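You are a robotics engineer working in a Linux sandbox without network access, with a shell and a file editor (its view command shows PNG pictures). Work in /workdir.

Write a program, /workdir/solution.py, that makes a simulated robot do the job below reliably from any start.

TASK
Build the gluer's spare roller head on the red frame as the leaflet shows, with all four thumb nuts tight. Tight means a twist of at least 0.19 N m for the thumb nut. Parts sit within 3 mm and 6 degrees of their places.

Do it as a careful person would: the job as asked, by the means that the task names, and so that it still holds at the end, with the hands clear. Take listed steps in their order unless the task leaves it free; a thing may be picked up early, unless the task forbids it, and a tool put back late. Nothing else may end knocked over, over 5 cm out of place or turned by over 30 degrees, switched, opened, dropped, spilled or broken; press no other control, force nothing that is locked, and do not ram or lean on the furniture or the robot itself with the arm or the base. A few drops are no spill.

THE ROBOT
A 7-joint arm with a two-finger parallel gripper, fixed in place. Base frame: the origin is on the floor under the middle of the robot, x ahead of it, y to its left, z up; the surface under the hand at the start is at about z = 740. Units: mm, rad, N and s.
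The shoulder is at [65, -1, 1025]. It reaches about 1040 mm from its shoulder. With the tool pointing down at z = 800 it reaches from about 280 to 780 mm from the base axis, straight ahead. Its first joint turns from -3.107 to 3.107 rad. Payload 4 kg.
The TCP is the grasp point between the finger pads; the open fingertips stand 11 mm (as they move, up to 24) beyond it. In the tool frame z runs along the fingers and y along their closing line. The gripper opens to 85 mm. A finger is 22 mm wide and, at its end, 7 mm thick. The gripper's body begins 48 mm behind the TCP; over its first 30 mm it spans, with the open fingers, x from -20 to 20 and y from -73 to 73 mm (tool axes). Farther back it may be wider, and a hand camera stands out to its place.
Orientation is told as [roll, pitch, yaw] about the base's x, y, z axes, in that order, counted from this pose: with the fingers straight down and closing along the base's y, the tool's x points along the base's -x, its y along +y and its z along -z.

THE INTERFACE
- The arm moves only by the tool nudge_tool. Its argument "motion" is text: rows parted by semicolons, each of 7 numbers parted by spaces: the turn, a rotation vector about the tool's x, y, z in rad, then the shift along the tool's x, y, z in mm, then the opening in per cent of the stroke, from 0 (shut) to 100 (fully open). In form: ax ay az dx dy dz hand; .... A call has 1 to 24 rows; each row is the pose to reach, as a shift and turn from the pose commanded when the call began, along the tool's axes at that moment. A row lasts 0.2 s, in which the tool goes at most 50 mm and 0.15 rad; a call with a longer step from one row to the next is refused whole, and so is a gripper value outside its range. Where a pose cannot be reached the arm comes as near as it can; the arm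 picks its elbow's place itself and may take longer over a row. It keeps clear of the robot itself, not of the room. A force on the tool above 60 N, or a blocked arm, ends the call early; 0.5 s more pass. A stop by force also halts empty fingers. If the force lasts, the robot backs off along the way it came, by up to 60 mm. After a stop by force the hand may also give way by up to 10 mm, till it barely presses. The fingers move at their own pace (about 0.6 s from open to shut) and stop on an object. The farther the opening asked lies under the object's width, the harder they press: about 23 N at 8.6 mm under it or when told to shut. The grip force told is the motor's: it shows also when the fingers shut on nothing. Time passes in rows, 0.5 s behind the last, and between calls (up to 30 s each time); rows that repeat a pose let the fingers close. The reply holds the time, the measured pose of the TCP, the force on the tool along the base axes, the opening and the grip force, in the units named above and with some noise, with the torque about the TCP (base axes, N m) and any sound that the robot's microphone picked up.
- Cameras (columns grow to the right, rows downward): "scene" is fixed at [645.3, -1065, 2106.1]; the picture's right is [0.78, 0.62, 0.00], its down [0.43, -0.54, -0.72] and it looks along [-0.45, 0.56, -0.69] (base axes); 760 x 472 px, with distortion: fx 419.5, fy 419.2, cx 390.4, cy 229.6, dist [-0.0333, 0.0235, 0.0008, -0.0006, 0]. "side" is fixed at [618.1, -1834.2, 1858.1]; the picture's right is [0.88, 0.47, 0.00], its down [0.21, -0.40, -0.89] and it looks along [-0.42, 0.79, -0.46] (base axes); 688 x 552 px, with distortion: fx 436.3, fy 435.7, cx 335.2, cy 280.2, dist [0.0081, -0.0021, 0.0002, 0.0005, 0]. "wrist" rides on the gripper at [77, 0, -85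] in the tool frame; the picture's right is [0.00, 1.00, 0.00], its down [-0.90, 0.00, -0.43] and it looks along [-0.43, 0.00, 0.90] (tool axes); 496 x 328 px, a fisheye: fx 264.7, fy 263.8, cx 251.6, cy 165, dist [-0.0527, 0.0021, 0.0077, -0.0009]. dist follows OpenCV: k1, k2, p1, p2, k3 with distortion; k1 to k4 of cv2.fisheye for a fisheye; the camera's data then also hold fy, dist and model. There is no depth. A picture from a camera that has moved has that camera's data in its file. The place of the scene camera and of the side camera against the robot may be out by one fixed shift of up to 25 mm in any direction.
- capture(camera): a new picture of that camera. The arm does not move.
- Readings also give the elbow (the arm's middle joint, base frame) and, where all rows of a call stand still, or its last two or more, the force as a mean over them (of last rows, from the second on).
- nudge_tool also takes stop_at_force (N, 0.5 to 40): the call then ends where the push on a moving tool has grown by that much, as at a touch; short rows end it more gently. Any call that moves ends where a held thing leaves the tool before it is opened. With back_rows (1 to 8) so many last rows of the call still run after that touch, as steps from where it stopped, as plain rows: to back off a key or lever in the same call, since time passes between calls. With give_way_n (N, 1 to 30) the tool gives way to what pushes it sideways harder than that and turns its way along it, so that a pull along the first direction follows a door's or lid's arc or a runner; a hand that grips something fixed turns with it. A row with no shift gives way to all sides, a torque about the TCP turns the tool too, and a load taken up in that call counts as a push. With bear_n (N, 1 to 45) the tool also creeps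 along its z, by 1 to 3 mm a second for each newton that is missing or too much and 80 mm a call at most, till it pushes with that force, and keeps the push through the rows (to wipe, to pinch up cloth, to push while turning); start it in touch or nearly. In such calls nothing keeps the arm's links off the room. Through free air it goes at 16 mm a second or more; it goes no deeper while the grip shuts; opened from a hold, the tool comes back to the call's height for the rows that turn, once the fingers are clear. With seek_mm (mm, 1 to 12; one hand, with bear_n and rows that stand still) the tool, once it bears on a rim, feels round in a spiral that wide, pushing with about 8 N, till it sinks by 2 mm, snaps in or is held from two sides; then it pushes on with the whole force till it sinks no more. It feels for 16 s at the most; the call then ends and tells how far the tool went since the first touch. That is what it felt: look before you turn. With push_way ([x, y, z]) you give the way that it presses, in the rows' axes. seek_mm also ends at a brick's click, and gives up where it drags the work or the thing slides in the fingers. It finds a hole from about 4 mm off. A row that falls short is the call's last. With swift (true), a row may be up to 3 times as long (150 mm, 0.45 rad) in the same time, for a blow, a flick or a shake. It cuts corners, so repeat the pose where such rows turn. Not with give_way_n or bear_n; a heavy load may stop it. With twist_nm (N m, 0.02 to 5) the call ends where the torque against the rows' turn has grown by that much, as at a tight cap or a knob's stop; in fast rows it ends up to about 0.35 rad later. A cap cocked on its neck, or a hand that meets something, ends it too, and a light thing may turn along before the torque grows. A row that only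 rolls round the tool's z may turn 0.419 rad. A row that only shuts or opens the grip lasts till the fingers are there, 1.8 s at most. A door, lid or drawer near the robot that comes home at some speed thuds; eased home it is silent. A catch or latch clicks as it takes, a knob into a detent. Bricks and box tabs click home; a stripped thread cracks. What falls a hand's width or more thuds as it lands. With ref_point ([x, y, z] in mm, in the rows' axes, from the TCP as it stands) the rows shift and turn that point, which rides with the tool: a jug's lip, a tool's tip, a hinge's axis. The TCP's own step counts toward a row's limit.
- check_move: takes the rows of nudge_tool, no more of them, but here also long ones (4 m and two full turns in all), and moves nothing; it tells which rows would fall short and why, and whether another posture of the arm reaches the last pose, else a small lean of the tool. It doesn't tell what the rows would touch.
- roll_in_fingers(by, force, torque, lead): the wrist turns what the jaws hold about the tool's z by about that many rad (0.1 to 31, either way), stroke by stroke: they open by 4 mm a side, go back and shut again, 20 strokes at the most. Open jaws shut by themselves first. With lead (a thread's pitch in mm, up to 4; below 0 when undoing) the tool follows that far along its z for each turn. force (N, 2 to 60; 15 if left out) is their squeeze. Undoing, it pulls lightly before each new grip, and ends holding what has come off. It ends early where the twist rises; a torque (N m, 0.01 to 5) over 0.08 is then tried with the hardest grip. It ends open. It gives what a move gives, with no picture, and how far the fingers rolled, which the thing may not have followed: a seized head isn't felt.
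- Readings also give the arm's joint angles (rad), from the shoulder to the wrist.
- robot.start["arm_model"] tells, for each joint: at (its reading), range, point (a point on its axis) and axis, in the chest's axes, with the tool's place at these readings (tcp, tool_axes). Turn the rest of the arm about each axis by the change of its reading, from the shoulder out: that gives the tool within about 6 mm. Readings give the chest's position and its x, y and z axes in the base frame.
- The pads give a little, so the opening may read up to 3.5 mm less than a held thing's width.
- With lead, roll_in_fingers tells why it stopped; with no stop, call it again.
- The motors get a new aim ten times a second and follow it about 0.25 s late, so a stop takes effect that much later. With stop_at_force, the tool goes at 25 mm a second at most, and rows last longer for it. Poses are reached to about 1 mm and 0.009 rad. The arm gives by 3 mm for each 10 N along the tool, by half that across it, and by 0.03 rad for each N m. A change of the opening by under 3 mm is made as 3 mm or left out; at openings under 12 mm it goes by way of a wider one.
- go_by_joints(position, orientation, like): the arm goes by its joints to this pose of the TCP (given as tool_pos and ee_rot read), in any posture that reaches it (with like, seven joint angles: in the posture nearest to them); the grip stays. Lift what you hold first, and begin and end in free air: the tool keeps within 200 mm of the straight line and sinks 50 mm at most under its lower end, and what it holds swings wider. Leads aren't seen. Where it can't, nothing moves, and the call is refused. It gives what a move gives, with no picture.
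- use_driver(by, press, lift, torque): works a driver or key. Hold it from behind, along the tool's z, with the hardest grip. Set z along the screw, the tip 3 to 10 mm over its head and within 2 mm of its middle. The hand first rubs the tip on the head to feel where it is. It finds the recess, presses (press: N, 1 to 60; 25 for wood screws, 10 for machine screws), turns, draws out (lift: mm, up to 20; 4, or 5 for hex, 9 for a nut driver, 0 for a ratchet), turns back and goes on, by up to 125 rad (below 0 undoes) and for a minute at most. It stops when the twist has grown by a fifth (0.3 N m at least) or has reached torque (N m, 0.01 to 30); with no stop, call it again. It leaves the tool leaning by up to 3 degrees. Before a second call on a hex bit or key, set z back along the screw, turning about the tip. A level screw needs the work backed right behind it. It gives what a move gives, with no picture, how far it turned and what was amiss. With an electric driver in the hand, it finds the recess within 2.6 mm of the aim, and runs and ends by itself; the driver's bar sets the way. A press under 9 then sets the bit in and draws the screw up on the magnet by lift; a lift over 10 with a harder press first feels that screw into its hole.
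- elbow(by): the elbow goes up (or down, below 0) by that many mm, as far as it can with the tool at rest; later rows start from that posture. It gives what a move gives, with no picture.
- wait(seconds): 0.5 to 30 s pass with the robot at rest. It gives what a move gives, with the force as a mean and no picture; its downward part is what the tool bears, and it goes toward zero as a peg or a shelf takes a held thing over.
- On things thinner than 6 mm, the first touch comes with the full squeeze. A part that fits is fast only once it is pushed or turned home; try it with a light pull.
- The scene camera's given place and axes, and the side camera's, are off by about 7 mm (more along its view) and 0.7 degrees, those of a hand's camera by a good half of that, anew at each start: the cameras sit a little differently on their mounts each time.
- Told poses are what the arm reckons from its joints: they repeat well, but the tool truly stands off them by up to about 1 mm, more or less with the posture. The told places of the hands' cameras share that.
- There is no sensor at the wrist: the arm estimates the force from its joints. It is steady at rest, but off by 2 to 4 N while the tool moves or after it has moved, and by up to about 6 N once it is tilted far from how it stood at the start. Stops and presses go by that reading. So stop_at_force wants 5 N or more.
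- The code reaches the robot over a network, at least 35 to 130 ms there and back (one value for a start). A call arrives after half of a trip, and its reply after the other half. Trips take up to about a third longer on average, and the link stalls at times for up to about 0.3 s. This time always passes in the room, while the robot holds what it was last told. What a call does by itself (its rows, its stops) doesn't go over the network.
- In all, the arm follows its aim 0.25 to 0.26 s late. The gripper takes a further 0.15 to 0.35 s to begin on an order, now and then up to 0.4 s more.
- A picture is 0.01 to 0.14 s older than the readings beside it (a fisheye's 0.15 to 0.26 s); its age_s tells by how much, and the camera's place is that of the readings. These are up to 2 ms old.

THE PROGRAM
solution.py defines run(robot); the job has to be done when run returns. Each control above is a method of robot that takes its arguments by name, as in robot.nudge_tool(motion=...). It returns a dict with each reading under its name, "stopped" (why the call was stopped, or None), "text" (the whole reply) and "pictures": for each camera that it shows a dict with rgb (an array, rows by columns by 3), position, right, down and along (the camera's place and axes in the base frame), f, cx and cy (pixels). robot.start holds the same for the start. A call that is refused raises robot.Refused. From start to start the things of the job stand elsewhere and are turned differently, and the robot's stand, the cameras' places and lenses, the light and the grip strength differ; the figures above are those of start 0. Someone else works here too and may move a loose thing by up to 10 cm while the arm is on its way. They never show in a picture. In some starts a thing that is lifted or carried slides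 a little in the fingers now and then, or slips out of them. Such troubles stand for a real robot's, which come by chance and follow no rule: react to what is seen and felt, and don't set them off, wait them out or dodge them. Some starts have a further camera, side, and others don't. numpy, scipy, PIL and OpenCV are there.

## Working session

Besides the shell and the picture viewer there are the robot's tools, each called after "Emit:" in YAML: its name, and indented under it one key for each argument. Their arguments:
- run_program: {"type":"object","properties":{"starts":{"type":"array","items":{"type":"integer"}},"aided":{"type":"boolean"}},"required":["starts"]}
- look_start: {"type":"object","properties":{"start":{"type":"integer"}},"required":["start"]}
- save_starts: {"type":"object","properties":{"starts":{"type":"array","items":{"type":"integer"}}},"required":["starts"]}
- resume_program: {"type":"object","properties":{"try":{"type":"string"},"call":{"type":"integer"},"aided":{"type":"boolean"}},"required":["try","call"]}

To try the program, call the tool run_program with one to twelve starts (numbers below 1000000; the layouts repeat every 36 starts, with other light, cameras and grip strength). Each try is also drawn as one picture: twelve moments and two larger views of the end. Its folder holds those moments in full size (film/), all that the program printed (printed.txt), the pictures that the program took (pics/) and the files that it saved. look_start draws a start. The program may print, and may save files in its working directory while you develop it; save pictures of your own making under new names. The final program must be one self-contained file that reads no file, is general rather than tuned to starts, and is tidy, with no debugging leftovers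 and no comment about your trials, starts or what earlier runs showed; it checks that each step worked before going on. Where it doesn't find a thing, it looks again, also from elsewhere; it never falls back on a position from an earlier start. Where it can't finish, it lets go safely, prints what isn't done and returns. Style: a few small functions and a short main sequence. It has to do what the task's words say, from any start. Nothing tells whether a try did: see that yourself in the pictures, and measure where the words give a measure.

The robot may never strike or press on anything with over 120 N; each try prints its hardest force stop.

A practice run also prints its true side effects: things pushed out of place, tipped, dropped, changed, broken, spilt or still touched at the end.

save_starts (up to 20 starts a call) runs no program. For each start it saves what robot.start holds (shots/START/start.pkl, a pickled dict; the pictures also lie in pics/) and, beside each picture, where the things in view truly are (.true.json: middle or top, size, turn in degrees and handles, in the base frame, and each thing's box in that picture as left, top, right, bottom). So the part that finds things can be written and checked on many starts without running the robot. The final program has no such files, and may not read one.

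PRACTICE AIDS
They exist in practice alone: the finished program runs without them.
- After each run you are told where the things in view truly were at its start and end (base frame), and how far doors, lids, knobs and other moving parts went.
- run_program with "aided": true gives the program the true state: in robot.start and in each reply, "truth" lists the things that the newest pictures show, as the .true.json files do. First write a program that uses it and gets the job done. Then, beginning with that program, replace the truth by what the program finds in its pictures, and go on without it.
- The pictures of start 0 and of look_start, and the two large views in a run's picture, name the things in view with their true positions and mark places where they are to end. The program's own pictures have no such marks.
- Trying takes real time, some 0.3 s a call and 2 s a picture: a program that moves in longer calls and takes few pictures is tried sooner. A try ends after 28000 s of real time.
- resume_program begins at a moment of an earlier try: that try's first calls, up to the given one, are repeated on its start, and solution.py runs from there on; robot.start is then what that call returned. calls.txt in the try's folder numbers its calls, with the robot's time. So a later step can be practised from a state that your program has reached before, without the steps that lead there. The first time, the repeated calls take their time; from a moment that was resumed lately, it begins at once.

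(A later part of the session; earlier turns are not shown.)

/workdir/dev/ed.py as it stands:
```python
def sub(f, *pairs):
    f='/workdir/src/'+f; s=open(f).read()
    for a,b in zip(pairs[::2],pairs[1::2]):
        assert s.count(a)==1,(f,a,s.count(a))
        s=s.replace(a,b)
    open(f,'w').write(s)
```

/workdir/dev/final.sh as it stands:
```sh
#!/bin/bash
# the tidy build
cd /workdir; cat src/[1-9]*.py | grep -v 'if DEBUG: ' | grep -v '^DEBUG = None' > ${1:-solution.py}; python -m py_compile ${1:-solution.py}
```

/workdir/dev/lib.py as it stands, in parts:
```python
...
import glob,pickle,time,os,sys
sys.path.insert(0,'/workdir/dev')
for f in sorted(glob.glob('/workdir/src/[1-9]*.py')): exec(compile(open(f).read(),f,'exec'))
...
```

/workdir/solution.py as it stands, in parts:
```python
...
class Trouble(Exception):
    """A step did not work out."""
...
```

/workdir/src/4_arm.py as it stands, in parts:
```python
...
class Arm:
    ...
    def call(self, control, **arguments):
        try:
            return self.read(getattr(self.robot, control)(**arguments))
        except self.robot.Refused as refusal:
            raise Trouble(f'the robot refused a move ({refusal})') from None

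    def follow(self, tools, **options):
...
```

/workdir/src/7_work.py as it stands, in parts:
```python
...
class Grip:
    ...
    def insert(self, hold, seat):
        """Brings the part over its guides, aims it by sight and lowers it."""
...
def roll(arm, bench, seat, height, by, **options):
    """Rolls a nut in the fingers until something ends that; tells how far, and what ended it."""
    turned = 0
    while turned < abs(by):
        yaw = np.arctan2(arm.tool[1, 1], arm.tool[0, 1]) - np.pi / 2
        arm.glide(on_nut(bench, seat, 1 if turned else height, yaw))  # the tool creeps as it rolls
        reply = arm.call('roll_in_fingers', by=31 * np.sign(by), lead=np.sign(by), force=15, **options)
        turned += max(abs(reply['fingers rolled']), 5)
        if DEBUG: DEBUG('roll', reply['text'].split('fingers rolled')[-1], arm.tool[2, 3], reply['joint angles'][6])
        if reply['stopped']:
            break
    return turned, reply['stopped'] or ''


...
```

```bash
cd /workdir && grep -E "^p17[3-9]|^p18" runs/030_start40/log.txt | cut -c1-220; echo; grep -E "^p18[3-9]|^p19" runs/030_start48/log.txt | cut -c1-220; grep -h -E "slid|frame now" runs/03[08]_*/log.txt | cut -c1-200
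```

```text
p173 hand [-0.1 -0.  -0.  -0.  -0.   0. ] e0.47
p173 frame [-0.1 -0.2  0.  -0.1] e0.54 l816
p173 settled [ 0.13 -0.08  0.07] [0.17 0.   0.02] 0.26
p173 lowered -1.03 10.91
p173 roll : 15.359 / strokes: 6 927.5 -2.76
p173 roll : 15.708 / strokes: 6 924.9 -2.76
p173 roll : 7.208 / strokes: 5 / stopped: the twist at the wrist rose to the torque asked for 923.9 -0.09
p173 slid [-18.8, -20.1, 2.3] None 18.4
p177 frame [ 3.7 -2.4 -0.1  1.6] e0.59 l4668
p177 frame now [6.41 9.73 0.16] 2.1 781.61
p178 elbow -54.43 None
p181 frame [-0.1 -0.1 -0.  -0. ] e0.60 l4113
p181 last feed plate 0.74 2175.36 [-0.01 -0.3   0.25]
p181 last bridge bar 0.51 1002.77 [-0.04 -0.03  0.02]
p181 last bridge bar 0.47 912.16 [-0.17 -0.39 -0.02]
p181 last thumb nut 0.72 783.87 [ 0.01  0.06 -0.07]
p181 last thumb nut 0.72 720.59 [ 0.03 -0.17 -0.05]
p181 last thumb nut 0.71 543.47 [ 0.04 -0.17  0.03]
p181 last thumb nut 0.7 667.04 [ 0.    0.06 -0.03]
p181 last stripper comb 0.71 3851.26 [-0.11 -0.21  0.14]
p181 end 251 MB 188 cpu

p19 == glue trough [875. 218. 763.] tilt 0 merit 0.84 t 142.9
p19 plan w2 o16 lean20 c0.3 > w2 o16 lean20 c0.6 at [113. 679. 739.] tip [65. -3.  7.] False
p19 grip 0.45 2.8 35.6
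p183 hand [-0. -0. -0.  0. -0.  0.] e0.61
p183 frame [-0.  0.  0.  0.] e0.61 l583
p183 settled [0.13 0.32 0.02] [-0.17 -0.11 -0.22] 0.26
p183 lowered 0.52 12.03
p183 roll : 16.057 / strokes: 6 927.3 -3.02
p183 roll : 15.708 / strokes: 6 924.9 -3.06
p183 roll : 5.847 / strokes: 5 / stopped: the twist at the wrist rose to the torque asked for 924.4 -2.42
p183 slid [-18.4, -13.4, 4.5] None 18.0
p187 frame [ 3.5 -0.4  0.   0.3] e0.56 l4300
p187 frame now [-10.9   -7.66   0.11] 0.57 715.29
p187 elbow -21.44 None
p191 frame [-0.2 -0.2 -0.1  0. ] e0.59 l3977
p191 last stripper comb 0.67 3985.05 [-0.55 -0.36  0.1 ]
p191 last bridge bar 0.53 824.43 [ 0.08  0.28 -0.13]
p191 last bridge bar 0.55 774.93 [0.18 0.37 0.  ]
p191 last thumb nut 0.71 503.27 [0.07 0.01 0.06]
p191 last thumb nut 0.7 755.91 [ 0.17 -0.12 -0.  ]
p191 last thumb nut 0.71 634.88 [-0.06  0.02 -0.1 ]
p191 last thumb nut 0.73 619.1 [-0.15  0.06 -0.08]
p191 last feed plate 0.72 2357.5 [ 0.28 -0.1   0.29]
p191 end 267 MB 180 cpu
p27 slid [6.1, 5.7, 0.8] None 69.9
p31 frame now [-1.14 -1.23 -0.07] -0.64 675.32
p173 slid [-18.8, -20.1, 2.3] None 18.4
p177 frame now [6.41 9.73 0.16] 2.1 781.61
p29 slid [10.9, 4.3, 0.6] None 70.0
p33 frame now [5.21 2.93 0.09] -1.63 682.92
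p183 slid [-18.4, -13.4, 4.5] None 18.0
p187 frame now [-10.9   -7.66   0.11] 0.57 715.29
```

```bash
cd /workdir && cp -r src good/src_038 && cat > /tmp/e3.py <<'EOF'
import sys; sys.path.insert(0,'/workdir/dev')
from ed import sub
sub('4_arm.py',
'''        except self.robot.Refused as refusal:
            raise Trouble(f'the robot refused a move ({refusal})') from None
''','''        except self.robot.Refused as refusal:
            return {**self.reply, 'stopped': f'refused: {refusal}'}
''')
sub('7_work.py', "abs(reply['fingers rolled'])", "abs(reply.get('fingers rolled', 0))")
EOF
python /tmp/e3.py && dev/final.sh && python dev/unused.py solution.py; grep -c DEBUG solution.py; wc solution.py; cat src/2_vision.py
```

```text
unused def run
long insert 28
long lines []
0
 1764 11188 85695 solution.py


# ---------------------------------------------------------------- pictures

CAMERA = pose((77, 0, -85), (0, -0.446, 0)) @ pose(turn=Z * np.pi / 2)
FREE = np.array([30, 30, 30, 1, 1, 1])  # how loosely a fit is tied to the pose it starts from
LEVEL = np.array([30, 30, 30, 1e-4, 1e-4, 1])
STANDING = np.array([30, 30, 0.15, 1e-4, 1e-4, 1])
FIXED = np.array([0.2, 0.2, 0.2, 1e-4, 1e-4, 1e-4])


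def to_hsv(rgb):
    hsv = cv2.cvtColor(rgb.astype(np.float32) / 255, cv2.COLOR_RGB2HSV)
    hsv[..., 0] = (hsv[..., 0] + 60) % 360 - 60
    return hsv


def within(hsv, ranges):
    return ((hsv >= ranges[::2]) & (hsv <= ranges[1::2])).all(-1)


def white_balance(picture):
    """The gains that give the mat and then, more exactly, the boards their usual colours."""
    rgb, gains = cv2.GaussianBlur(picture['rgb'], (0, 0), 1.5), np.ones(3)
    mat, wood = (60, 170, 0.1, 0.45, 0.2, 1), (28, 41, 0.38, 0.58, 0.5, 9)
    for ranges, usual in ((mat, (98, 115, 90)), (wood, (190, 150, 100))):
        pixels = rgb[within(to_hsv(rgb * gains), ranges)]
        if len(pixels) > 2000:
            gains = usual / np.median(pixels, 0)
    return gains


def balanced_hsv(image, gains):
    """Hue, saturation and brightness, with a clipped red restored and glare set apart."""
    rgb = image * gains
    rgb[..., 0] = np.maximum(rgb[..., 0], (image[..., 0] > 248) * 1.27 * rgb[..., 1])
    hsv = to_hsv(rgb)
    hsv[image[..., 1] > 243] = (60, 0, 5)
    return hsv


def edge_maps(image):
    """How much of an edge lies at or next to each pixel, for eight directions."""
    image = cv2.GaussianBlur(image, (0, 0), 0.7)
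    du, dv = (cv2.Sobel(image, cv2.CV_32F, *order) / 8 for order in ((1, 0), (0, 1)))
    uu, uv, vv = (du * du).sum(2), (du * dv).sum(2), (dv * dv).sum(2)
    maps = (((uu - vv) * np.cos(a) + 2 * uv * np.sin(a)) / (uu + vv + 50) for a in around(8))
    return np.uint8([255 * cv2.GaussianBlur(m.clip(0).astype(np.float32) ** 2, (0, 0), 1) for m in maps])


class View:
    """A picture of the hand camera, whose error of mounting is `mount`."""

    def __init__(self, picture, width, gains, mount):
        self.lens, self.fingers = picture, fingers(round(width))
        told = pose(picture['position'])
        told[:3, :3] = Rotation.from_matrix(np.array([picture[k] for k in ('right', 'down', 'along')]).T).as_matrix()
        self.tool = told @ inv(CAMERA)
        self.remount(mount)
        self.image = cv2.GaussianBlur(picture['rgb'].astype(np.float32), (0, 0), 0.5)
        hsv = balanced_hsv(cv2.GaussianBlur(self.image, (0, 0), 0.6), gains)
        self.colours = np.uint16(sum(within(hsv, ranges) << bit for bit, ranges in enumerate(COLOURS.values())))
        self.edges = edge_maps(self.image)
        rows, columns = self.image.shape[:2]
        self.field = cv2.circle(np.zeros((rows, columns), np.uint8), (columns // 2, rows // 2), 262, 1, -1)
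        self.field[:4] = self.field[-4:] = self.field[:, :4] = self.field[:, -4:] = 0

    def remount(self, mount):
        self.camera = self.tool @ CAMERA @ mount
        self.eye = self.camera[:3, 3]

    def mask(self, colours):
        return np.float32(self.colours & sum(1 << list(COLOURS).index(colour) for colour in colours) > 0)

    def project(self, points):
        local, lens = (points - self.eye) @ self.camera[:3, :3], self.lens
        off = np.hypot(local[..., 0], local[..., 1]) + 1e-9
        theta = np.minimum(np.arctan2(off, local[..., 2]), 1.4)
        (k1, k2, k3, k4), t = lens['dist'][:4], theta * theta
        scale = theta * (1 + t * (k1 + t * (k2 + t * (k3 + t * k4)))) / off
        return local[..., :2] * scale[..., None] * (lens['f'], lens['fy']) + (lens['cx'], lens['cy'])

    def in_the_way(self, place, radius, others=()):
        """Those of the fingers and the other things that may hide something near a place."""
        sight, found = place - self.eye, []
        for shape, T in [(self.fingers, self.tool), *others]:
            offset = apply(T, shape.middle) - self.eye
            along = np.clip(offset @ sight / (sight @ sight), 0, 1)
            if norm(offset - along * sight) < norm(shape.size) / 2 + along * radius:
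                found.append((shape, inv(T)))
        return found

    def sees(self, points, others=()):
        seen = lookup(self.field, self.project(points)) > 0
        if seen.any():
            for shape, back in self.in_the_way(points.mean(0), norm(np.ptp(points, axis=0)), others):
                seen[seen] = ~shape.hides(apply(back, self.eye), apply(back, points[seen]), 0)
        return seen

    def outline(self, shape, T, most=3000):
        """The edge points that face the camera: place, pixel, normal, pixels per mm of shift, length in pixels."""
        points, tangents, step = shape.outline((self.eye - T[:3, 3]) @ T[:3, :3], most)
        points = apply(T, points)
        uv = self.project(points[:, None] + 0.1 * np.eye(4, 3))
        slope = (uv[:, :3] - uv[:, 3:]) * 10
        along = np.einsum('ni,nij->nj', tangents @ T[:3, :3].T, slope)
        length = np.hypot(*along.T) + 1e-9
        return points, uv[:, 3], along[:, ::-1] * [-1, 1] / length[:, None], slope, length * step

    def visible(self, shape, T, others):
        outline = self.outline(shape, T)
        seen = self.sees(outline[0], others)
        return [column[seen] for column in outline]

    def nearest_edges(self, uv, normal, reach):
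        """How far along each normal the nearest edge lies, and how clear it is (0 to 1)."""
        steps = np.arange(-round(2 * reach) - 2, round(2 * reach) + 3) / 2
        line = uv[:, None] + steps[:, None] * normal[:, None]
        left, middle, right = (sample(self.image, line + k * (normal[:, None, ::-1] * [1, -1])) for k in (-1, 0, 1))
        profile = (left + middle + right) / 3
        rise = norm(profile[:, 2:] - profile[:, :-2], axis=2)
        a, b, c, steps = rise[:, :-2], rise[:, 1:-1], rise[:, 2:], steps[2:-2]
        peaks = ((b >= a) & (b > c)) * b / (b + 12) * np.exp(-1.4 * (steps / reach) ** 2)
        rows, best = np.arange(len(uv)), peaks.argmax(1)
        a, b, c = a[rows, best], b[rows, best], c[rows, best]
        offset = steps[best] + 0.25 * ((a - c) / np.minimum(a - 2 * b + c, -1e-6)).clip(-1, 1)
        slant = norm(left - right, axis=2)[rows, best + 2] / 2
        contrast = (profile[rows, best + 2].max(1) / 12).clip(4, 12)
        return offset, (peaks[rows, best] > 0) * ((b - 2 - 1.5 * slant) / contrast).clip(0, 1)

    def covered(self, things):
        """The pixels that things (shape, pose) take up."""
        mask = np.zeros(self.image.shape[:2], np.uint8)
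        for shape, T in things:
            for piece in shape.pieces:
                corners = (self.project(apply(T, piece)) * 8).astype(np.int32)
                cv2.fillConvexPoly(mask, cv2.convexHull(corners), 1, shift=3)
        return mask

    def clear_of(self, things):
        """The pixels that show neither the fingers nor the things."""
        return np.float32(self.field > cv2.dilate(self.covered([(self.fingers, self.tool), *things]), disc(2)))


def disc(radius):
    return cv2.getStructuringElement(cv2.MORPH_ELLIPSE, (2 * radius + 1,) * 2)


def lookup(image, uv):
    u, v = (uv + 0.5).astype(int).T
    return image[v.clip(0, image.shape[0] - 1), u.clip(0, image.shape[1] - 1)]


def sample(image, uv):
    uv = uv.astype(np.float32)
    return cv2.remap(image, uv[..., 0], uv[..., 1], cv2.INTER_LINEAR, borderMode=cv2.BORDER_REPLICATE)


def edge_terms(view, shape, T, others, reach):
    """Edge points, their pixels per mm across the edge, their misses in pixels and their weights."""
    points, uv, normal, slope, length = view.visible(shape, T, others)
    if not len(points):
        return points, points, length, length
    miss, clear = view.nearest_edges(uv, normal, reach)
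    return points, np.einsum('nij,nj->ni', slope, normal), miss, clear * np.minimum(length / 2, 1)


def solve(rows, miss, weight, reach, offset, spread):
    """The robust least-squares step, for unknowns that stand `offset` from where they are expected."""
    step, tie = np.zeros(len(spread)), 1 / np.asarray(spread, float) ** 2
    for _ in range(5):
        w = weight / (1 + ((miss - rows @ step) / (0.3 * reach)) ** 2) ** 1.5
        step = np.linalg.solve(rows.T @ (rows * w[:, None]) + np.diag(tie), rows.T @ (w * miss) - tie * offset)
    return step


def motion_rows(points, across, T):
    return np.c_[across, np.cross(points - T[:3, 3], across)].reshape(-1, 2, 3) @ T[:3, :3]


def fit(shape, T, views, spread=FREE, others=(), reaches=(4, 3, 2.5, 2, 1.5, 1.5), axes=np.eye(4), prior=None):
    """Moves a shape until its edges lie on those in the views; `spread` counts along `axes`."""
    start = put_at(axes, apply(T if prior is None else prior, shape.middle))
    held = inv(start) @ (T if prior is None else prior)
    anchor = T @ inv(held)
    for reach in reaches:
        terms = [edge_terms(view, shape, anchor @ held, others, reach) for view in views]
        points, across, miss, weight = (np.concatenate(part) for part in zip(*terms))
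        moved = inv(start) @ anchor
        step = solve(motion_rows(points, across, anchor).reshape(-1, 6), miss, weight, reach,
                     np.r_[moved[:3, 3], turn_of(moved)], spread)
        anchor = anchor @ pose(step[:3], step[3:])
    return anchor @ held


def calibrate(frame, views):
    """Fits the frame's pose and the camera's error of mounting together."""
    mount = np.eye(4)
    for reach in (10, 8, 6, 5, 4, 3, 2.5, 2, 1.5, 1.5):
        rows, misses, weights = [], [], []
        for view in views:
            view.remount(mount)
            points, across, miss, weight = edge_terms(view, FRAME.shape, frame, (), reach)
            rows.append(np.c_[motion_rows(points, across, frame), -motion_rows(points, across, view.camera)])
            misses.append(miss)
            weights.append(weight)
        rows = np.vstack(rows)
        step = solve(np.c_[rows[:, :, :3].reshape(-1, 6), rows[:, :, 3:].reshape(-1, 6)], np.concatenate(misses),
                     np.concatenate(weights), reach, 0, [9, 9, 1e-3, 1e-5, 1e-5, 0.1, 5, 5, 5, 0.02, 0.02, 0.02])
        frame, mount = frame @ pose(step[:3], step[3:6]), mount @ pose(step[6:9], step[9:])
    for view in views:
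        view.remount(mount)
    return frame, mount


@dataclass(eq=False)
class Sighting:
    """A pose for a part, and how well the pictures bear it out."""
    pose: np.ndarray
    edges: float    # the share of its visible edges that were found
    fill: float     # the share of its area that has its colour
    length: float   # the visible edges, in pixels
    spill: float    # the area around it that has its colour, as a share of its own
    bare: float     # the share of its area that looks like the bench

    @property
    def worth(self):
        """For choosing between poses of one part."""
        return self.length * (self.edges - 0.25 - 0.5 * self.spill - 0.5 * self.bare)

    @property
    def merit(self):
        """For telling whether the part is there at all."""
        return (self.edges + 0.3 * min(self.fill, 0.5) - 0.5 * self.spill - 0.05) * self.length / (self.length + 30)


def judge(kind, T, views, others=()):
    found, length, area, filled, spilt, bare = 0, 1e-9, 1e-9, 0, 0, 0
    for view in views:
        _, uv, normal, _, lengths = view.visible(kind.shape, T, others)
        if len(uv):
            miss, clear = view.nearest_edges(uv, normal, 1.5)
            found, length = found + lengths @ (clear * np.exp(-(miss / 0.9) ** 2)), length + lengths.sum()
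            body, clear, colour = view.covered([(kind.shape, T)]), view.clear_of(others), view.mask(kind.colours)
            area, filled = area + (body * clear).sum(), filled + (body * clear * colour).sum()
            spilt += ((cv2.dilate(body, disc(5)) - body) * clear * colour).sum()
            bare += (body * clear * (1 - colour) * view.mask(('mat', 'wood'))).sum()
    return Sighting(T, found / length, filled / area, length, spilt / area, bare / area)


def best_of(kind, poses, views, others=()):
    return max((judge(kind, T, views, others) for T in poses), key=lambda sighting: sighting.worth)


def level_if_likely(kind, sighting, views, others):
    """Most things lie level, so a level pose wins unless it fits clearly worse."""
    level = fit(kind.shape, levelled(sighting.pose, kind.shape.middle), views, LEVEL, others)
    level = judge(kind, level, views, others)
    return level if level.edges > sighting.edges - 0.06 else sighting


def search(kind, views, poses, shifts, others=(), keep=6):
    """The most promising of the poses, each moved by the best of the shifts."""
    shape, moves = kind.shape, np.float32(np.c_[shifts, np.ones(len(shifts))])
    inner = shape.skin[np.arange(60) * 7919 % len(shape.skin)] * 0.85 + shape.middle * 0.15
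    scores, counts = np.zeros((len(poses), len(shifts))), np.full(len(poses), 30.0)
    for view in views:
        distance = norm(apply(poses[0], shape.middle) - view.eye)
        in_front = [(other, T) for other, T in others if norm(apply(T, other.middle) - view.eye) < distance]
        clear = view.clear_of(()) * (1 - view.covered(in_front))
        maps = np.concatenate([view.edges, 128 * view.mask(kind.colours)[None]]) * (clear / 255)
        for i, T in enumerate(poses):
            _, uv, normal, slope, _ = view.outline(shape, T, 200)
            fill = view.project(apply(T, inner[:len(uv) // 2]))
            layers = np.r_[np.round(np.arctan2(normal[:, 1], normal[:, 0]) * 8 / np.pi) % 8, np.full(len(fill), 8)]
            terms = np.float32(np.concatenate([np.r_[slope, slope[:len(fill)]], np.r_[uv, fill][:, None] + 0.5], 1))
            u, v = (np.int32(moves @ terms[..., k].T) for k in (0, 1))
            scores[i] += maps.take(u + v * clear.shape[1] + np.int32(layers * clear.size), mode='clip').sum(1)
            counts[i] += 0.3 * len(uv) + 0.7 * lookup(clear, uv).sum()
    order = np.argsort(-scores.max(1) / counts)[:keep]
    return [pose(shifts[scores[i].argmax()]) @ poses[i] for i in order]


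@lru_cache
def ways_to_lie(kind, tipped):
    """Poses on the plane z = 0, about the z axis: upright and a little tilted, or tipped over."""
    shape, ways = kind.shape, {}
    tilts = (0.3, np.pi / 2, np.pi) if tipped else (0, 0.14)
    if not kind.large:
        tilts = (0.85, np.pi / 2, 2.3, 2.8, np.pi) if tipped else (0, 0.35)
    spread, lopsided = np.cov(shape.edges.T), shape.edges.mean(0) + shape.skin.mean(0) - 2 * shape.middle
    for tilt, side, yaw in product(tilts, around(4), around(60 if kind.large else 20)):
        T = pose(turn=Z * yaw) @ pose(turn=Y * tilt) @ pose(turn=Z * side) @ pose(-shape.middle)
        look = np.r_[(T[:3, :3] @ spread @ T[:3, :3].T).ravel(), T[:3, :3] @ lopsided * 10]
        ways.setdefault(tuple(np.round(look + 0.123)), pose(-Z * shape.bottom(T)) @ T)
    return list(ways.values())


def candidates(kind, place, views, others, tipped, keep=6):
    """Fitted poses for a part of this kind that lies about this place."""
    span = np.arange(-6, 7) * 3 if kind.large else np.arange(-4, 5) * 2.5
    aloft = place[2] - kind.shape.size[2] / 2 > BOARD + 10
    poses = [pose((*place[:2], place[2] - apply(T, kind.shape.middle)[2] - 5 if aloft else TABLE)) @ T
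             for T in ways_to_lie(kind, tipped)]
    shifts = lattice(span, span, (0, 9, 18) if kind.large else (0, 4.5, 9))
    return [fit(kind.shape, T, views, others=others) for T in search(kind, views, poses, shifts, others, keep)]


def neighbours(kind, T, views, others):
    """Fitted poses that are easily taken for this one."""
    middle = pose(kind.shape.middle)
    moves = [pose(axis * by) for axis, by in product((X, Y, Z), (-10, -5, 5, 10))]
    moves += [middle @ pose(turn=axis * by) @ inv(middle)
              for axis, by in product((X, Y, Z), (-1.57, -0.4, 0.4, 1.57, 3.14))]
    return [fit(kind.shape, T @ move, views, others=others, reaches=(6, 4, 3, 2.5, 2, 1.5, 1.5)) for move in moves]
```

Emit:
run_program:
  starts: [20,21,22,23,24,25,26,27,28,29,30,31]

```text
start 20: the program ran to its end; ended at 962 s after 535 calls; force stops 0; side effects: none; picture: runs/039_start20/film.png
truly, at the start (base frame, mm): roller frame middle [578.0, 395.0, 823.0], turned -50.0 degrees; glue trough middle [939.0, 264.0, 759.0], turned -107.0 degrees; short bearing block middle [454.0, 468.0, 750.0], turned -36.0 degrees; tall bearing block middle [258.0, 606.0, 773.0], turned 80.0 degrees; keeper block middle [289.0, 528.0, 759.0], turned -82.0 degrees; green buffer middle [228.0, 450.0, 749.0], turned 93.0 degrees; bridge bar middle [179.0, 561.0, 763.0], turned 44.0 degrees; short bearing block middle [644.0, 210.0, 760.0], turned 64.0 degrees; tall bearing block middle [742.0, 125.0, 773.0], turned 94.0 degrees; keeper block middle [654.0, 74.0, 759.0], turned -148.0 degrees; green buffer middle [721.0, 47.0, 758.0], turned 139.0 degrees; bridge bar middle [598.0, 138.0, 763.0], turned 45.0 degrees; ribbed glue roller middle [351.0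, 603.0, 775.0], turned -46.0 degrees; chrome roller middle [769.0, 182.0, 775.0], turned -45.0 degrees; brass feed plate middle [451.0, 737.0, 753.0], turned -166.0 degrees; stripper comb middle [808.0, 343.0, 754.0], turned -44.0 degrees
truly, at the end (base frame, mm): roller frame middle [578.0, 395.0, 823.0], turned -50.0 degrees; glue trough middle [578.0, 396.0, 767.0], turned 130.0 degrees; short bearing block middle [523.0, 460.0, 791.0], turned 130.0 degrees; tall bearing block middle [256.0, 604.0, 773.0], turned 80.0 degrees; keeper block middle [287.0, 526.0, 759.0], turned -82.0 degrees; bridge bar middle [178.0, 560.0, 763.0], turned 44.0 degrees; short bearing block middle [633.0, 330.0, 791.0], turned 130.0 degrees; tall bearing block middle [742.0, 125.0, 773.0], turned 94.0 degrees; keeper block middle [654.0, 74.0, 759.0], turned -148.0 degrees; green buffer middle [721.0, 47.0, 758.0], turned 139.0 degrees; bridge bar middle [598.0, 138.0, 763.0], turned 45.0 degrees; ribbed glue roller middle [577.0, 395.0, 792.0], turned 130.0 degrees; chrome roller middle [769.0, 182.0, 775.0], turned -45.0 degrees; brass feed plate middle [451.0, 736.0, 753.0], turned -166.0 degrees; stripper comb middle [808.0, 343.0, 754.0], turned -44.0 degrees; thumb nut middle [692.0, 16.0, 756.0], turned -23.0 degrees
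Stopped: there is no way to take hold of the stripper comb. Not built in: stripper comb, feed plate, tall bearing block, tall bearing block, chrome roller, keeper block, keeper block, green buffer, green buffer, bridge bar, bridge bar, thumb nut, thumb nut, thumb nut, thumb nut

start 21: the program ran to its end; ended at 2571 s after 1094 calls; force stops 0; side effects: none; picture: runs/039_start21/film.png
truly, at the start (base frame, mm): roller frame middle [469.0, 301.0, 823.0], turned -42.0 degrees; glue trough middle [891.0, 239.0, 753.0], turned 133.0 degrees; short bearing block middle [327.0, 391.0, 760.0], turned -86.0 degrees; tall bearing block middle [158.0, 532.0, 773.0], turned -45.0 degrees; keeper block middle [202.0, 510.0, 759.0], turned -157.0 degrees; green buffer middle [240.0, 425.0, 758.0], turned 29.0 degrees; bridge bar middle [110.0, 484.0, 763.0], turned 45.0 degrees; short bearing block middle [603.0, 111.0, 760.0], turned -131.0 degrees; tall bearing block middle [639.0, 52.0, 773.0], turned -45.0 degrees; keeper block middle [702.0, -12.0, 759.0], turned -45.0 degrees; green buffer middle [684.0, 18.0, 758.0], turned 136.0 degrees; bridge bar middle [527.0, 67.0, 763.0], turned 45.0 degrees; ribbed glue roller middle [281.0, 528.0, 775.0], turned -45.0 degrees; chrome roller middle [698.0, 111.0, 775.0], turned -45.0 degrees; brass feed plate middle [434.0, 629.0, 747.0], turned 163.0 degrees; stripper comb middle [719.0, 245.0, 756.0], turned 46.0 degrees
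truly, at the end (base frame, mm): roller frame middle [469.0, 302.0, 823.0], turned -42.0 degrees; glue trough middle [469.0, 302.0, 767.0], turned -42.0 degrees; short bearing block middle [406.0, 358.0, 791.0], turned 138.0 degrees; tall bearing block middle [405.0, 357.0, 826.0], turned -41.0 degrees; keeper block middle [533.0, 245.0, 859.0], turned 138.0 degrees; bridge bar middle [406.0, 358.0, 887.0], turned -42.0 degrees; short bearing block middle [533.0, 245.0, 791.0], turned -42.0 degrees; tall bearing block middle [533.0, 245.0, 826.0], turned -41.0 degrees; keeper block middle [406.0, 358.0, 859.0], turned -42.0 degrees; green buffer middle [534.0, 246.0, 872.0], turned 178.0 degrees; bridge bar middle [533.0, 246.0, 887.0], turned 138.0 degrees; ribbed glue roller middle [470.0, 302.0, 792.0], turned 138.0 degrees; chrome roller middle [469.0, 302.0, 839.0], turned -41.0 degrees; brass feed plate middle [436.0, 264.0, 818.0], turned -42.0 degrees; stripper comb middle [503.0, 340.0, 818.0], turned -42.0 degrees; thumb nut middle [423.0, 377.0, 899.0], turned 51.0 degrees
The roller head is built and its four nuts are tight.

start 22: the program ran to its end; ended at 2666 s after 1152 calls; force stops 0; side effects: none; picture: runs/039_start22/film.png
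truly, at the start (base frame, mm): roller frame middle [453.0, 258.0, 823.0], turned -135.0 degrees; glue trough middle [812.0, 124.0, 762.0], turned -45.0 degrees; short bearing block middle [329.0, 399.0, 760.0], turned -111.0 degrees; tall bearing block middle [164.0, 551.0, 773.0], turned -45.0 degrees; keeper block middle [228.0, 487.0, 759.0], turned -45.0 degrees; green buffer middle [182.0, 507.0, 758.0], turned -145.0 degrees; bridge bar middle [117.0, 502.0, 763.0], turned 45.0 degrees; short bearing block middle [571.0, 132.0, 760.0], turned 72.0 degrees; tall bearing block middle [602.0, 4.0, 773.0], turned 146.0 degrees; keeper block middle [658.0, 63.0, 759.0], turned -12.0 degrees; green buffer middle [569.0, 23.0, 758.0], turned 46.0 degrees; bridge bar middle [527.0, 67.0, 763.0], turned 45.0 degrees; ribbed glue roller middle [287.0, 547.0, 775.0], turned -45.0 degrees; chrome roller middle [698.0, 111.0, 775.0], turned -45.0 degrees; brass feed plate middle [337.0, 707.0, 756.0], turned -154.0 degrees; stripper comb middle [835.0, 228.0, 747.0], turned -63.0 degrees
truly, at the end (base frame, mm): roller frame middle [453.0, 258.0, 823.0], turned -135.0 degrees; glue trough middle [453.0, 259.0, 767.0], turned 45.0 degrees; tall bearing block middle [513.0, 319.0, 826.0], turned -135.0 degrees; keeper block middle [513.0, 318.0, 859.0], turned -135.0 degrees; green buffer middle [514.0, 319.0, 872.0], turned 92.0 degrees; bridge bar middle [513.0, 320.0, 887.0], turned -135.0 degrees; short bearing block middle [393.0, 199.0, 791.0], turned 45.0 degrees; tall bearing block middle [393.0, 199.0, 826.0], turned 45.0 degrees; keeper block middle [393.0, 199.0, 859.0], turned -135.0 degrees; green buffer middle [393.0, 198.0, 872.0], turned 24.0 degrees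; bridge bar middle [394.0, 199.0, 887.0], turned 45.0 degrees; ribbed glue roller middle [453.0, 259.0, 792.0], turned -135.0 degrees; chrome roller middle [453.0, 259.0, 839.0], turned 45.0 degrees; brass feed plate middle [417.0, 295.0, 818.0], turned -134.0 degrees; stripper comb middle [489.0, 222.0, 818.0], turned -135.0 degrees; thumb nut middle [375.0, 217.0, 899.0], turned -12.0 degrees
The roller head is built and its four nuts are tight.

start 23: the program ran to its end; ended at 3437 s after 1493 calls; force stops 0; side effects: none; picture: runs/039_start23/film.png
truly, at the start (base frame, mm): roller frame middle [298.0, 342.0, 823.0], turned -42.0 degrees; glue trough middle [671.0, 194.0, 762.0], turned -45.0 degrees; short bearing block middle [180.0, 460.0, 760.0], turned -125.0 degrees; tall bearing block middle [42.0, 586.0, 773.0], turned -100.0 degrees; keeper block middle [-6.0, 469.0, 754.0], turned -156.0 degrees; bridge bar middle [-32.0, 555.0, 763.0], turned 45.0 degrees; short bearing block middle [432.0, 218.0, 760.0], turned -106.0 degrees; tall bearing block middle [506.0, 93.0, 773.0], turned -155.0 degrees; keeper block middle [561.0, 59.0, 759.0], turned -45.0 degrees; green buffer middle [450.0, 134.0, 758.0], turned 65.0 degrees; bridge bar middle [385.0, 138.0, 763.0], turned 45.0 degrees; ribbed glue roller middle [139.0, 599.0, 775.0], turned -45.0 degrees; chrome roller middle [556.0, 182.0, 775.0], turned -45.0 degrees; brass feed plate middle [223.0, 725.0, 758.0], turned -110.0 degrees; stripper comb middle [714.0, 300.0, 747.0], turned 118.0 degrees; thumb nut middle [68.0, 747.0, 750.0], turned -177.0 degrees
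truly, at the end (base frame, mm): roller frame middle [298.0, 342.0, 823.0], turned -42.0 degrees; glue trough middle [298.0, 342.0, 767.0], turned 138.0 degrees; short bearing block middle [235.0, 398.0, 791.0], turned 139.0 degrees; tall bearing block middle [235.0, 398.0, 826.0], turned 139.0 degrees; keeper block middle [236.0, 398.0, 859.0], turned 138.0 degrees; bridge bar middle [236.0, 398.0, 887.0], turned -42.0 degrees; short bearing block middle [363.0, 286.0, 791.0], turned -41.0 degrees; tall bearing block middle [363.0, 286.0, 826.0], turned -41.0 degrees; keeper block middle [363.0, 285.0, 859.0], turned -41.0 degrees; green buffer middle [363.0, 286.0, 872.0], turned 103.0 degrees; bridge bar middle [363.0, 286.0, 887.0], turned 139.0 degrees; ribbed glue roller middle [299.0, 342.0, 792.0], turned -41.0 degrees; chrome roller middle [300.0, 342.0, 839.0], turned 139.0 degrees; brass feed plate middle [265.0, 304.0, 818.0], turned -41.0 degrees; stripper comb middle [333.0, 380.0, 818.0], turned -42.0 degrees; thumb nut middle [252.0, 418.0, 899.0], turned 162.0 degrees
The roller head is built and its four nuts are tight.

start 24: the program ran to its end; ended at 2694 s after 1589 calls; force stops 0; side effects: none; picture: runs/039_start24/film.png
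truly, at the start (base frame, mm): roller frame middle [404.0, 448.0, 823.0], turned -138.0 degrees; glue trough middle [759.0, 326.0, 762.0], turned 40.0 degrees; short bearing block middle [300.0, 530.0, 751.0], turned -179.0 degrees; tall bearing block middle [64.0, 667.0, 773.0], turned 51.0 degrees; keeper block middle [90.0, 702.0, 759.0], turned 28.0 degrees; green buffer middle [58.0, 564.0, 749.0], turned 136.0 degrees; bridge bar middle [40.0, 637.0, 763.0], turned 47.0 degrees; short bearing block middle [532.0, 257.0, 760.0], turned 76.0 degrees; tall bearing block middle [538.0, 181.0, 773.0], turned 69.0 degrees; keeper block middle [639.0, 139.0, 759.0], turned -42.0 degrees; green buffer middle [612.0, 180.0, 758.0], turned -64.0 degrees; bridge bar middle [459.0, 209.0, 763.0], turned 48.0 degrees; ribbed glue roller middle [209.0, 687.0, 775.0], turned -43.0 degrees; chrome roller middle [628.0, 262.0, 775.0], turned -42.0 degrees; brass feed plate middle [321.0, 740.0, 756.0], turned 167.0 degrees; stripper comb middle [679.0, 398.0, 756.0], turned -158.0 degrees
truly, at the end (base frame, mm): 
Stopped: no green buffer is to be seen. Not built in: green buffer, bridge bar, bridge bar, thumb nut, thumb nut, thumb nut, thumb nut

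start 25: the program ran to its end; ended at 2605 s after 1089 calls; force stops 0; side effects: none; picture: runs/039_start25/film.png
truly, at the start (base frame, mm): roller frame middle [466.0, 434.0, 823.0], turned 146.0 degrees; glue trough middle [873.0, 320.0, 759.0], turned 41.0 degrees; short bearing block middle [284.0, 548.0, 760.0], turned -42.0 degrees; tall bearing block middle [145.0, 699.0, 773.0], turned -159.0 degrees; keeper block middle [238.0, 606.0, 759.0], turned -161.0 degrees; green buffer middle [168.0, 562.0, 758.0], turned -42.0 degrees; bridge bar middle [105.0, 619.0, 763.0], turned 48.0 degrees; short bearing block middle [575.0, 257.0, 760.0], turned -45.0 degrees; tall bearing block middle [607.0, 214.0, 773.0], turned -57.0 degrees; keeper block middle [591.0, 150.0, 759.0], turned -53.0 degrees; green buffer middle [634.0, 105.0, 758.0], turned 65.0 degrees; bridge bar middle [527.0, 209.0, 763.0], turned 45.0 degrees; ribbed glue roller middle [274.0, 671.0, 775.0], turned -42.0 degrees; chrome roller middle [698.0, 252.0, 775.0], turned -45.0 degrees; brass feed plate middle [439.0, 674.0, 756.0], turned 40.0 degrees; stripper comb middle [740.0, 441.0, 753.0], turned 173.0 degrees
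truly, at the end (base frame, mm): roller frame middle [466.0, 434.0, 823.0], turned 146.0 degrees; glue trough middle [467.0, 434.0, 767.0], turned -34.0 degrees; short bearing block middle [396.0, 482.0, 791.0], turned -34.0 degrees; tall bearing block middle [396.0, 481.0, 826.0], turned 146.0 degrees; keeper block middle [396.0, 482.0, 859.0], turned 146.0 degrees; green buffer middle [396.0, 482.0, 872.0], turned -58.0 degrees; bridge bar middle [536.0, 386.0, 887.0], turned -34.0 degrees; short bearing block middle [536.0, 385.0, 791.0], turned -34.0 degrees; tall bearing block middle [536.0, 385.0, 826.0], turned -34.0 degrees; keeper block middle [536.0, 385.0, 859.0], turned -34.0 degrees; green buffer middle [537.0, 385.0, 872.0], turned 123.0 degrees; bridge bar middle [396.0, 481.0, 887.0], turned 146.0 degrees; ribbed glue roller middle [466.0, 433.0, 792.0], turned 146.0 degrees; chrome roller middle [466.0, 433.0, 839.0], turned -34.0 degrees; brass feed plate middle [496.0, 476.0, 818.0], turned 146.0 degrees; stripper comb middle [438.0, 391.0, 818.0], turned 146.0 degrees
The roller head is built and its four nuts are tight.

start 26: the program ran to its end; ended at 2517 s after 1107 calls; force stops 0; side effects: none; picture: runs/039_start26/film.png
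truly, at the start (base frame, mm): roller frame middle [461.0, 279.0, 823.0], turned -49.0 degrees; glue trough middle [777.0, 88.0, 762.0], turned -45.0 degrees; short bearing block middle [357.0, 417.0, 760.0], turned -87.0 degrees; tall bearing block middle [154.0, 513.0, 773.0], turned 105.0 degrees; keeper block middle [183.0, 450.0, 759.0], turned -48.0 degrees; green buffer middle [96.0, 373.0, 749.0], turned 9.0 degrees; bridge bar middle [72.0, 471.0, 763.0], turned 42.0 degrees; short bearing block middle [570.0, 86.0, 760.0], turned 146.0 degrees; tall bearing block middle [587.0, 24.0, 773.0], turned 11.0 degrees; keeper block middle [667.0, -47.0, 759.0], turned -45.0 degrees; green buffer middle [639.0, -5.0, 758.0], turned 57.0 degrees; bridge bar middle [491.0, 32.0, 763.0], turned 45.0 degrees; ribbed glue roller middle [245.0, 506.0, 775.0], turned -48.0 degrees; chrome roller middle [663.0, 76.0, 775.0], turned -45.0 degrees; brass feed plate middle [399.0, 534.0, 756.0], turned -120.0 degrees; stripper comb middle [694.0, 200.0, 765.0], turned 169.0 degrees
truly, at the end (base frame, mm): roller frame middle [461.0, 279.0, 823.0], turned -49.0 degrees; glue trough middle [461.0, 279.0, 767.0], turned 131.0 degrees; tall bearing block middle [406.0, 345.0, 826.0], turned 131.0 degrees; keeper block middle [406.0, 344.0, 859.0], turned -49.0 degrees; green buffer middle [406.0, 344.0, 872.0], turned 7.0 degrees; bridge bar middle [406.0, 345.0, 887.0], turned -49.0 degrees; short bearing block middle [516.0, 215.0, 791.0], turned 131.0 degrees; tall bearing block middle [517.0, 216.0, 826.0], turned 131.0 degrees; keeper block middle [517.0, 216.0, 859.0], turned -49.0 degrees; green buffer middle [517.0, 216.0, 872.0], turned 104.0 degrees; bridge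 bar middle [517.0, 216.0, 887.0], turned 131.0 degrees; ribbed glue roller middle [461.0, 279.0, 792.0], turned 131.0 degrees; chrome roller middle [462.0, 280.0, 839.0], turned -49.0 degrees; brass feed plate middle [423.0, 246.0, 818.0], turned -50.0 degrees; stripper comb middle [500.0, 313.0, 818.0], turned -50.0 degrees; thumb nut middle [425.0, 361.0, 899.0], turned -14.0 degrees
The roller head is built and its four nuts are tight.

start 27: the program ran to its end; ended at 2844 s after 1215 calls; force stops 0; side effects: none; picture: runs/039_start27/film.png
truly, at the start (base frame, mm): roller frame middle [547.0, 361.0, 823.0], turned -48.0 degrees; glue trough middle [848.0, 159.0, 762.0], turned -45.0 degrees; short bearing block middle [428.0, 434.0, 750.0], turned -150.0 degrees; tall bearing block middle [222.0, 563.0, 773.0], turned 67.0 degrees; keeper block middle [272.0, 483.0, 759.0], turned 134.0 degrees; green buffer middle [226.0, 494.0, 758.0], turned 92.0 degrees; bridge bar middle [146.0, 523.0, 763.0], turned 43.0 degrees; short bearing block middle [610.0, 151.0, 760.0], turned -45.0 degrees; tall bearing block middle [674.0, 87.0, 773.0], turned -45.0 degrees; keeper block middle [675.0, -3.0, 759.0], turned 156.0 degrees; green buffer middle [738.0, 18.0, 758.0], turned -34.0 degrees; bridge bar middle [562.0, 103.0, 763.0], turned 45.0 degrees; ribbed glue roller middle [319.0, 562.0, 775.0], turned -47.0 degrees; chrome roller middle [733.0, 146.0, 775.0], turned -45.0 degrees; brass feed plate middle [337.0, 648.0, 764.0], turned 126.0 degrees; stripper comb middle [834.0, 281.0, 747.0], turned -43.0 degrees
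truly, at the end (base frame, mm): roller frame middle [547.0, 361.0, 823.0], turned -48.0 degrees; glue trough middle [547.0, 361.0, 767.0], turned 132.0 degrees; short bearing block middle [490.0, 425.0, 791.0], turned -48.0 degrees; tall bearing block middle [490.0, 425.0, 826.0], turned -48.0 degrees; keeper block middle [490.0, 425.0, 859.0], turned 133.0 degrees; green buffer middle [490.0, 425.0, 872.0], turned 64.0 degrees; bridge bar middle [491.0, 424.0, 887.0], turned -48.0 degrees; short bearing block middle [604.0, 299.0, 791.0], turned -48.0 degrees; tall bearing block middle [604.0, 299.0, 826.0], turned -48.0 degrees; keeper block middle [604.0, 298.0, 859.0], turned 132.0 degrees; green buffer middle [604.0, 298.0, 872.0], turned 28.0 degrees; bridge bar middle [603.0, 299.0, 887.0], turned 132.0 degrees; ribbed glue roller middle [546.0, 362.0, 792.0], turned 132.0 degrees; chrome roller middle [546.0, 362.0, 839.0], turned -48.0 degrees; brass feed plate middle [509.0, 328.0, 818.0], turned -49.0 degrees; stripper comb middle [585.0, 396.0, 818.0], turned -48.0 degrees
The roller head is built and its four nuts are tight.

start 28: the program ran to its end; ended at 2977 s after 1340 calls; force stops 0; side effects: none; picture: runs/039_start28/film.png
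truly, at the start (base frame, mm): roller frame middle [514.0, 267.0, 823.0], turned -32.0 degrees; glue trough middle [871.0, 117.0, 762.0], turned 137.0 degrees; short bearing block middle [371.0, 384.0, 760.0], turned -171.0 degrees; tall bearing block middle [255.0, 511.0, 773.0], turned 144.0 degrees; keeper block middle [187.0, 414.0, 750.0], turned -149.0 degrees; green buffer middle [299.0, 487.0, 758.0], turned -160.0 degrees; bridge bar middle [180.0, 484.0, 763.0], turned 45.0 degrees; short bearing block middle [654.0, 151.0, 760.0], turned -142.0 degrees; tall bearing block middle [697.0, 89.0, 773.0], turned -119.0 degrees; keeper block middle [735.0, 3.0, 759.0], turned 101.0 degrees; green buffer middle [682.0, 27.0, 758.0], turned 57.0 degrees; bridge bar middle [598.0, 67.0, 763.0], turned 45.0 degrees; ribbed glue roller middle [351.0, 528.0, 775.0], turned -45.0 degrees; chrome roller middle [769.0, 111.0, 775.0], turned -45.0 degrees; brass feed plate middle [462.0, 564.0, 756.0], turned 147.0 degrees; stripper comb middle [942.0, 208.0, 747.0], turned 168.0 degrees
truly, at the end (base frame, mm): roller frame middle [514.0, 267.0, 823.0], turned -32.0 degrees; glue trough middle [514.0, 268.0, 767.0], turned 148.0 degrees; short bearing block middle [442.0, 313.0, 791.0], turned 148.0 degrees; tall bearing block middle [442.0, 312.0, 826.0], turned 148.0 degrees; keeper block middle [442.0, 313.0, 859.0], turned 148.0 degrees; green buffer middle [442.0, 313.0, 872.0], turned -161.0 degrees; bridge bar middle [442.0, 313.0, 887.0], turned -32.0 degrees; short bearing block middle [586.0, 222.0, 791.0], turned -32.0 degrees; tall bearing block middle [586.0, 222.0, 826.0], turned -32.0 degrees; keeper block middle [586.0, 222.0, 859.0], turned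 148.0 degrees; green buffer middle [586.0, 222.0, 872.0], turned 111.0 degrees; bridge bar middle [586.0, 222.0, 887.0], turned 148.0 degrees; ribbed glue roller middle [514.0, 267.0, 792.0], turned 148.0 degrees; chrome roller middle [514.0, 267.0, 839.0], turned -32.0 degrees; brass feed plate middle [486.0, 224.0, 818.0], turned -32.0 degrees; stripper comb middle [541.0, 311.0, 818.0], turned -32.0 degrees
The roller head is built and its four nuts are tight.

start 29: the program ran to its end; ended at 11 s after 10 calls; force stops 0; side effects: none; picture: runs/039_start29/film.png
truly, at the start (base frame, mm): roller frame middle [598.0, 388.0, 823.0], turned -144.0 degrees; glue trough middle [919.0, 270.0, 759.0], turned -139.0 degrees; short bearing block middle [417.0, 481.0, 760.0], turned 124.0 degrees; tall bearing block middle [232.0, 470.0, 773.0], turned 17.0 degrees; keeper block middle [151.0, 525.0, 750.0], turned 36.0 degrees; green buffer middle [339.0, 537.0, 758.0], turned -146.0 degrees; bridge bar middle [180.0, 555.0, 763.0], turned 45.0 degrees; short bearing block middle [634.0, 202.0, 760.0], turned -103.0 degrees; tall bearing block middle [695.0, 100.0, 773.0], turned 50.0 degrees; keeper block middle [773.0, 59.0, 759.0], turned -45.0 degrees; green buffer middle [658.0, 78.0, 758.0], turned -45.0 degrees; bridge bar middle [598.0, 138.0, 763.0], turned 45.0 degrees; ribbed glue roller middle [351.0, 599.0, 775.0], turned -45.0 degrees; chrome roller middle [769.0, 182.0, 775.0], turned -45.0 degrees; brass feed plate middle [502.0, 594.0, 756.0], turned -41.0 degrees; stripper comb middle [842.0, 344.0, 753.0], turned -165.0 degrees
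truly, at the end (base frame, mm): roller frame middle [598.0, 388.0, 823.0], turned -144.0 degrees; glue trough middle [919.0, 270.0, 759.0], turned -139.0 degrees; short bearing block middle [417.0, 481.0, 760.0], turned 124.0 degrees; tall bearing block middle [232.0, 470.0, 773.0], turned 17.0 degrees; keeper block middle [151.0, 525.0, 750.0], turned 36.0 degrees; green buffer middle [339.0, 537.0, 758.0], turned -146.0 degrees; bridge bar middle [180.0, 555.0, 763.0], turned 45.0 degrees; short bearing block middle [634.0, 202.0, 760.0], turned -103.0 degrees; tall bearing block middle [695.0, 100.0, 773.0], turned 50.0 degrees; keeper block middle [773.0, 59.0, 759.0], turned -45.0 degrees; green buffer middle [658.0, 78.0, 758.0], turned -45.0 degrees; bridge bar middle [598.0, 138.0, 763.0], turned 45.0 degrees; ribbed glue roller middle [351.0, 599.0, 775.0], turned -45.0 degrees; chrome roller middle [769.0, 182.0, 775.0], turned -45.0 degrees; brass feed plate middle [502.0, 594.0, 756.0], turned -41.0 degrees; stripper comb middle [842.0, 344.0, 753.0], turned -165.0 degrees
Stopped: the arm did not get where it should. Not built in: glue trough, short bearing block, short bearing block, ribbed glue roller, stripper comb, feed plate, tall bearing block, tall bearing block, chrome roller, keeper block, keeper block, green buffer, green buffer, bridge bar, bridge bar, thumb nut, thumb nut, thumb nut, thumb nut

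start 30: the program ran to its end; ended at 2005 s after 1086 calls; force stops 0; side effects: none; picture: runs/039_start30/film.png
truly, at the start (base frame, mm): roller frame middle [462.0, 420.0, 823.0], turned 130.0 degrees; glue trough middle [777.0, 230.0, 762.0], turned -45.0 degrees; short bearing block middle [288.0, 487.0, 760.0], turned 111.0 degrees; tall bearing block middle [221.0, 555.0, 773.0], turned -109.0 degrees; keeper block middle [100.0, 494.0, 750.0], turned 71.0 degrees; green buffer middle [160.0, 616.0, 758.0], turned -146.0 degrees; bridge bar middle [68.0, 593.0, 763.0], turned 44.0 degrees; short bearing block middle [566.0, 206.0, 760.0], turned -86.0 degrees; tall bearing block middle [591.0, 47.0, 773.0], turned -50.0 degrees; keeper block middle [667.0, 94.0, 759.0], turned -45.0 degrees; green buffer middle [537.0, 103.0, 758.0], turned 38.0 degrees; bridge bar middle [491.0, 173.0, 763.0], turned 45.0 degrees; ribbed glue roller middle [240.0, 633.0, 775.0], turned -46.0 degrees; chrome roller middle [663.0, 217.0, 775.0], turned -45.0 degrees; brass feed plate middle [303.0, 722.0, 764.0], turned -129.0 degrees; stripper comb middle [781.0, 357.0, 747.0], turned -11.0 degrees
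truly, at the end (base frame, mm): roller frame middle [462.0, 420.0, 823.0], turned 130.0 degrees; glue trough middle [462.0, 420.0, 767.0], turned 130.0 degrees; short bearing block middle [408.0, 485.0, 791.0], turned 130.0 degrees; tall bearing block middle [407.0, 485.0, 826.0], turned 130.0 degrees; keeper block middle [288.0, 388.0, 750.0], turned 149.0 degrees; bridge bar middle [68.0, 593.0, 763.0], turned 44.0 degrees; short bearing block middle [518.0, 355.0, 791.0], turned -50.0 degrees; tall bearing block middle [517.0, 355.0, 826.0], turned -50.0 degrees; keeper block middle [667.0, 94.0, 759.0], turned -45.0 degrees; green buffer middle [537.0, 103.0, 758.0], turned 39.0 degrees; bridge bar middle [491.0, 173.0, 763.0], turned 45.0 degrees; ribbed glue roller middle [463.0, 420.0, 792.0], turned -50.0 degrees; chrome roller middle [462.0, 420.0, 839.0], turned 131.0 degrees; brass feed plate middle [501.0, 453.0, 818.0], turned 130.0 degrees; stripper comb middle [423.0, 388.0, 818.0], turned 130.0 degrees; thumb nut middle [202.0, 496.0, 756.0], turned -98.0 degrees
Stopped: the keeper block has shifted too far in the fingers. Not built in: keeper block, keeper block, green buffer, green buffer, bridge bar, bridge bar, thumb nut, thumb nut, thumb nut, thumb nut

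start 31: the program ran to its end; ended at 5759 s after 2947 calls; force stops 0; side effects: none; picture: runs/039_start31/film.png
truly, at the start (base frame, mm): roller frame middle [467.0, 445.0, 823.0], turned -38.0 degrees; glue trough middle [789.0, 284.0, 762.0], turned 52.0 degrees; short bearing block middle [284.0, 505.0, 760.0], turned -62.0 degrees; tall bearing block middle [103.0, 658.0, 773.0], turned -111.0 degrees; keeper block middle [174.0, 591.0, 759.0], turned 64.0 degrees; green buffer middle [135.0, 555.0, 758.0], turned -61.0 degrees; bridge bar middle [74.0, 590.0, 763.0], turned 45.0 degrees; short bearing block middle [568.0, 216.0, 760.0], turned -161.0 degrees; tall bearing block middle [587.0, 157.0, 773.0], turned 139.0 degrees; keeper block middle [657.0, 131.0, 759.0], turned 11.0 degrees; green buffer middle [537.0, 130.0, 758.0], turned 123.0 degrees; bridge bar middle [491.0, 173.0, 763.0], turned 45.0 degrees; ribbed glue roller middle [245.0, 634.0, 775.0], turned -45.0 degrees; chrome roller middle [663.0, 217.0, 775.0], turned -45.0 degrees; brass feed plate middle [403.0, 719.0, 753.0], turned -94.0 degrees; stripper comb middle [699.0, 379.0, 758.0], turned -18.0 degrees
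truly, at the end (base frame, mm): roller frame middle [460.0, 432.0, 823.0], turned -44.0 degrees; glue trough middle [460.0, 433.0, 767.0], turned 136.0 degrees; short bearing block middle [399.0, 491.0, 791.0], turned -44.0 degrees; tall bearing block middle [521.0, 373.0, 873.0], turned 136.0 degrees; keeper block middle [173.0, 590.0, 759.0], turned 64.0 degrees; green buffer middle [134.0, 554.0, 758.0], turned -61.0 degrees; bridge bar middle [73.0, 589.0, 763.0], turned 45.0 degrees; short bearing block middle [521.0, 373.0, 791.0], turned 135.0 degrees; tall bearing block middle [521.0, 373.0, 826.0], turned 136.0 degrees; keeper block middle [657.0, 131.0, 759.0], turned 11.0 degrees; green buffer middle [537.0, 130.0, 758.0], turned 123.0 degrees; bridge bar middle [491.0, 173.0, 763.0], turned 45.0 degrees; ribbed glue roller middle [461.0, 432.0, 792.0], turned 136.0 degrees; chrome roller middle [663.0, 217.0, 775.0], turned -45.0 degrees; brass feed plate middle [425.0, 396.0, 818.0], turned -44.0 degrees; stripper comb middle [496.0, 468.0, 818.0], turned -44.0 degrees
Stopped: the tall bearing block does not go into its place. Not built in: tall bearing block, tall bearing block, chrome roller, keeper block, keeper block, green buffer, green buffer, bridge bar, bridge bar, thumb nut, thumb nut, thumb nut, thumb nut
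```

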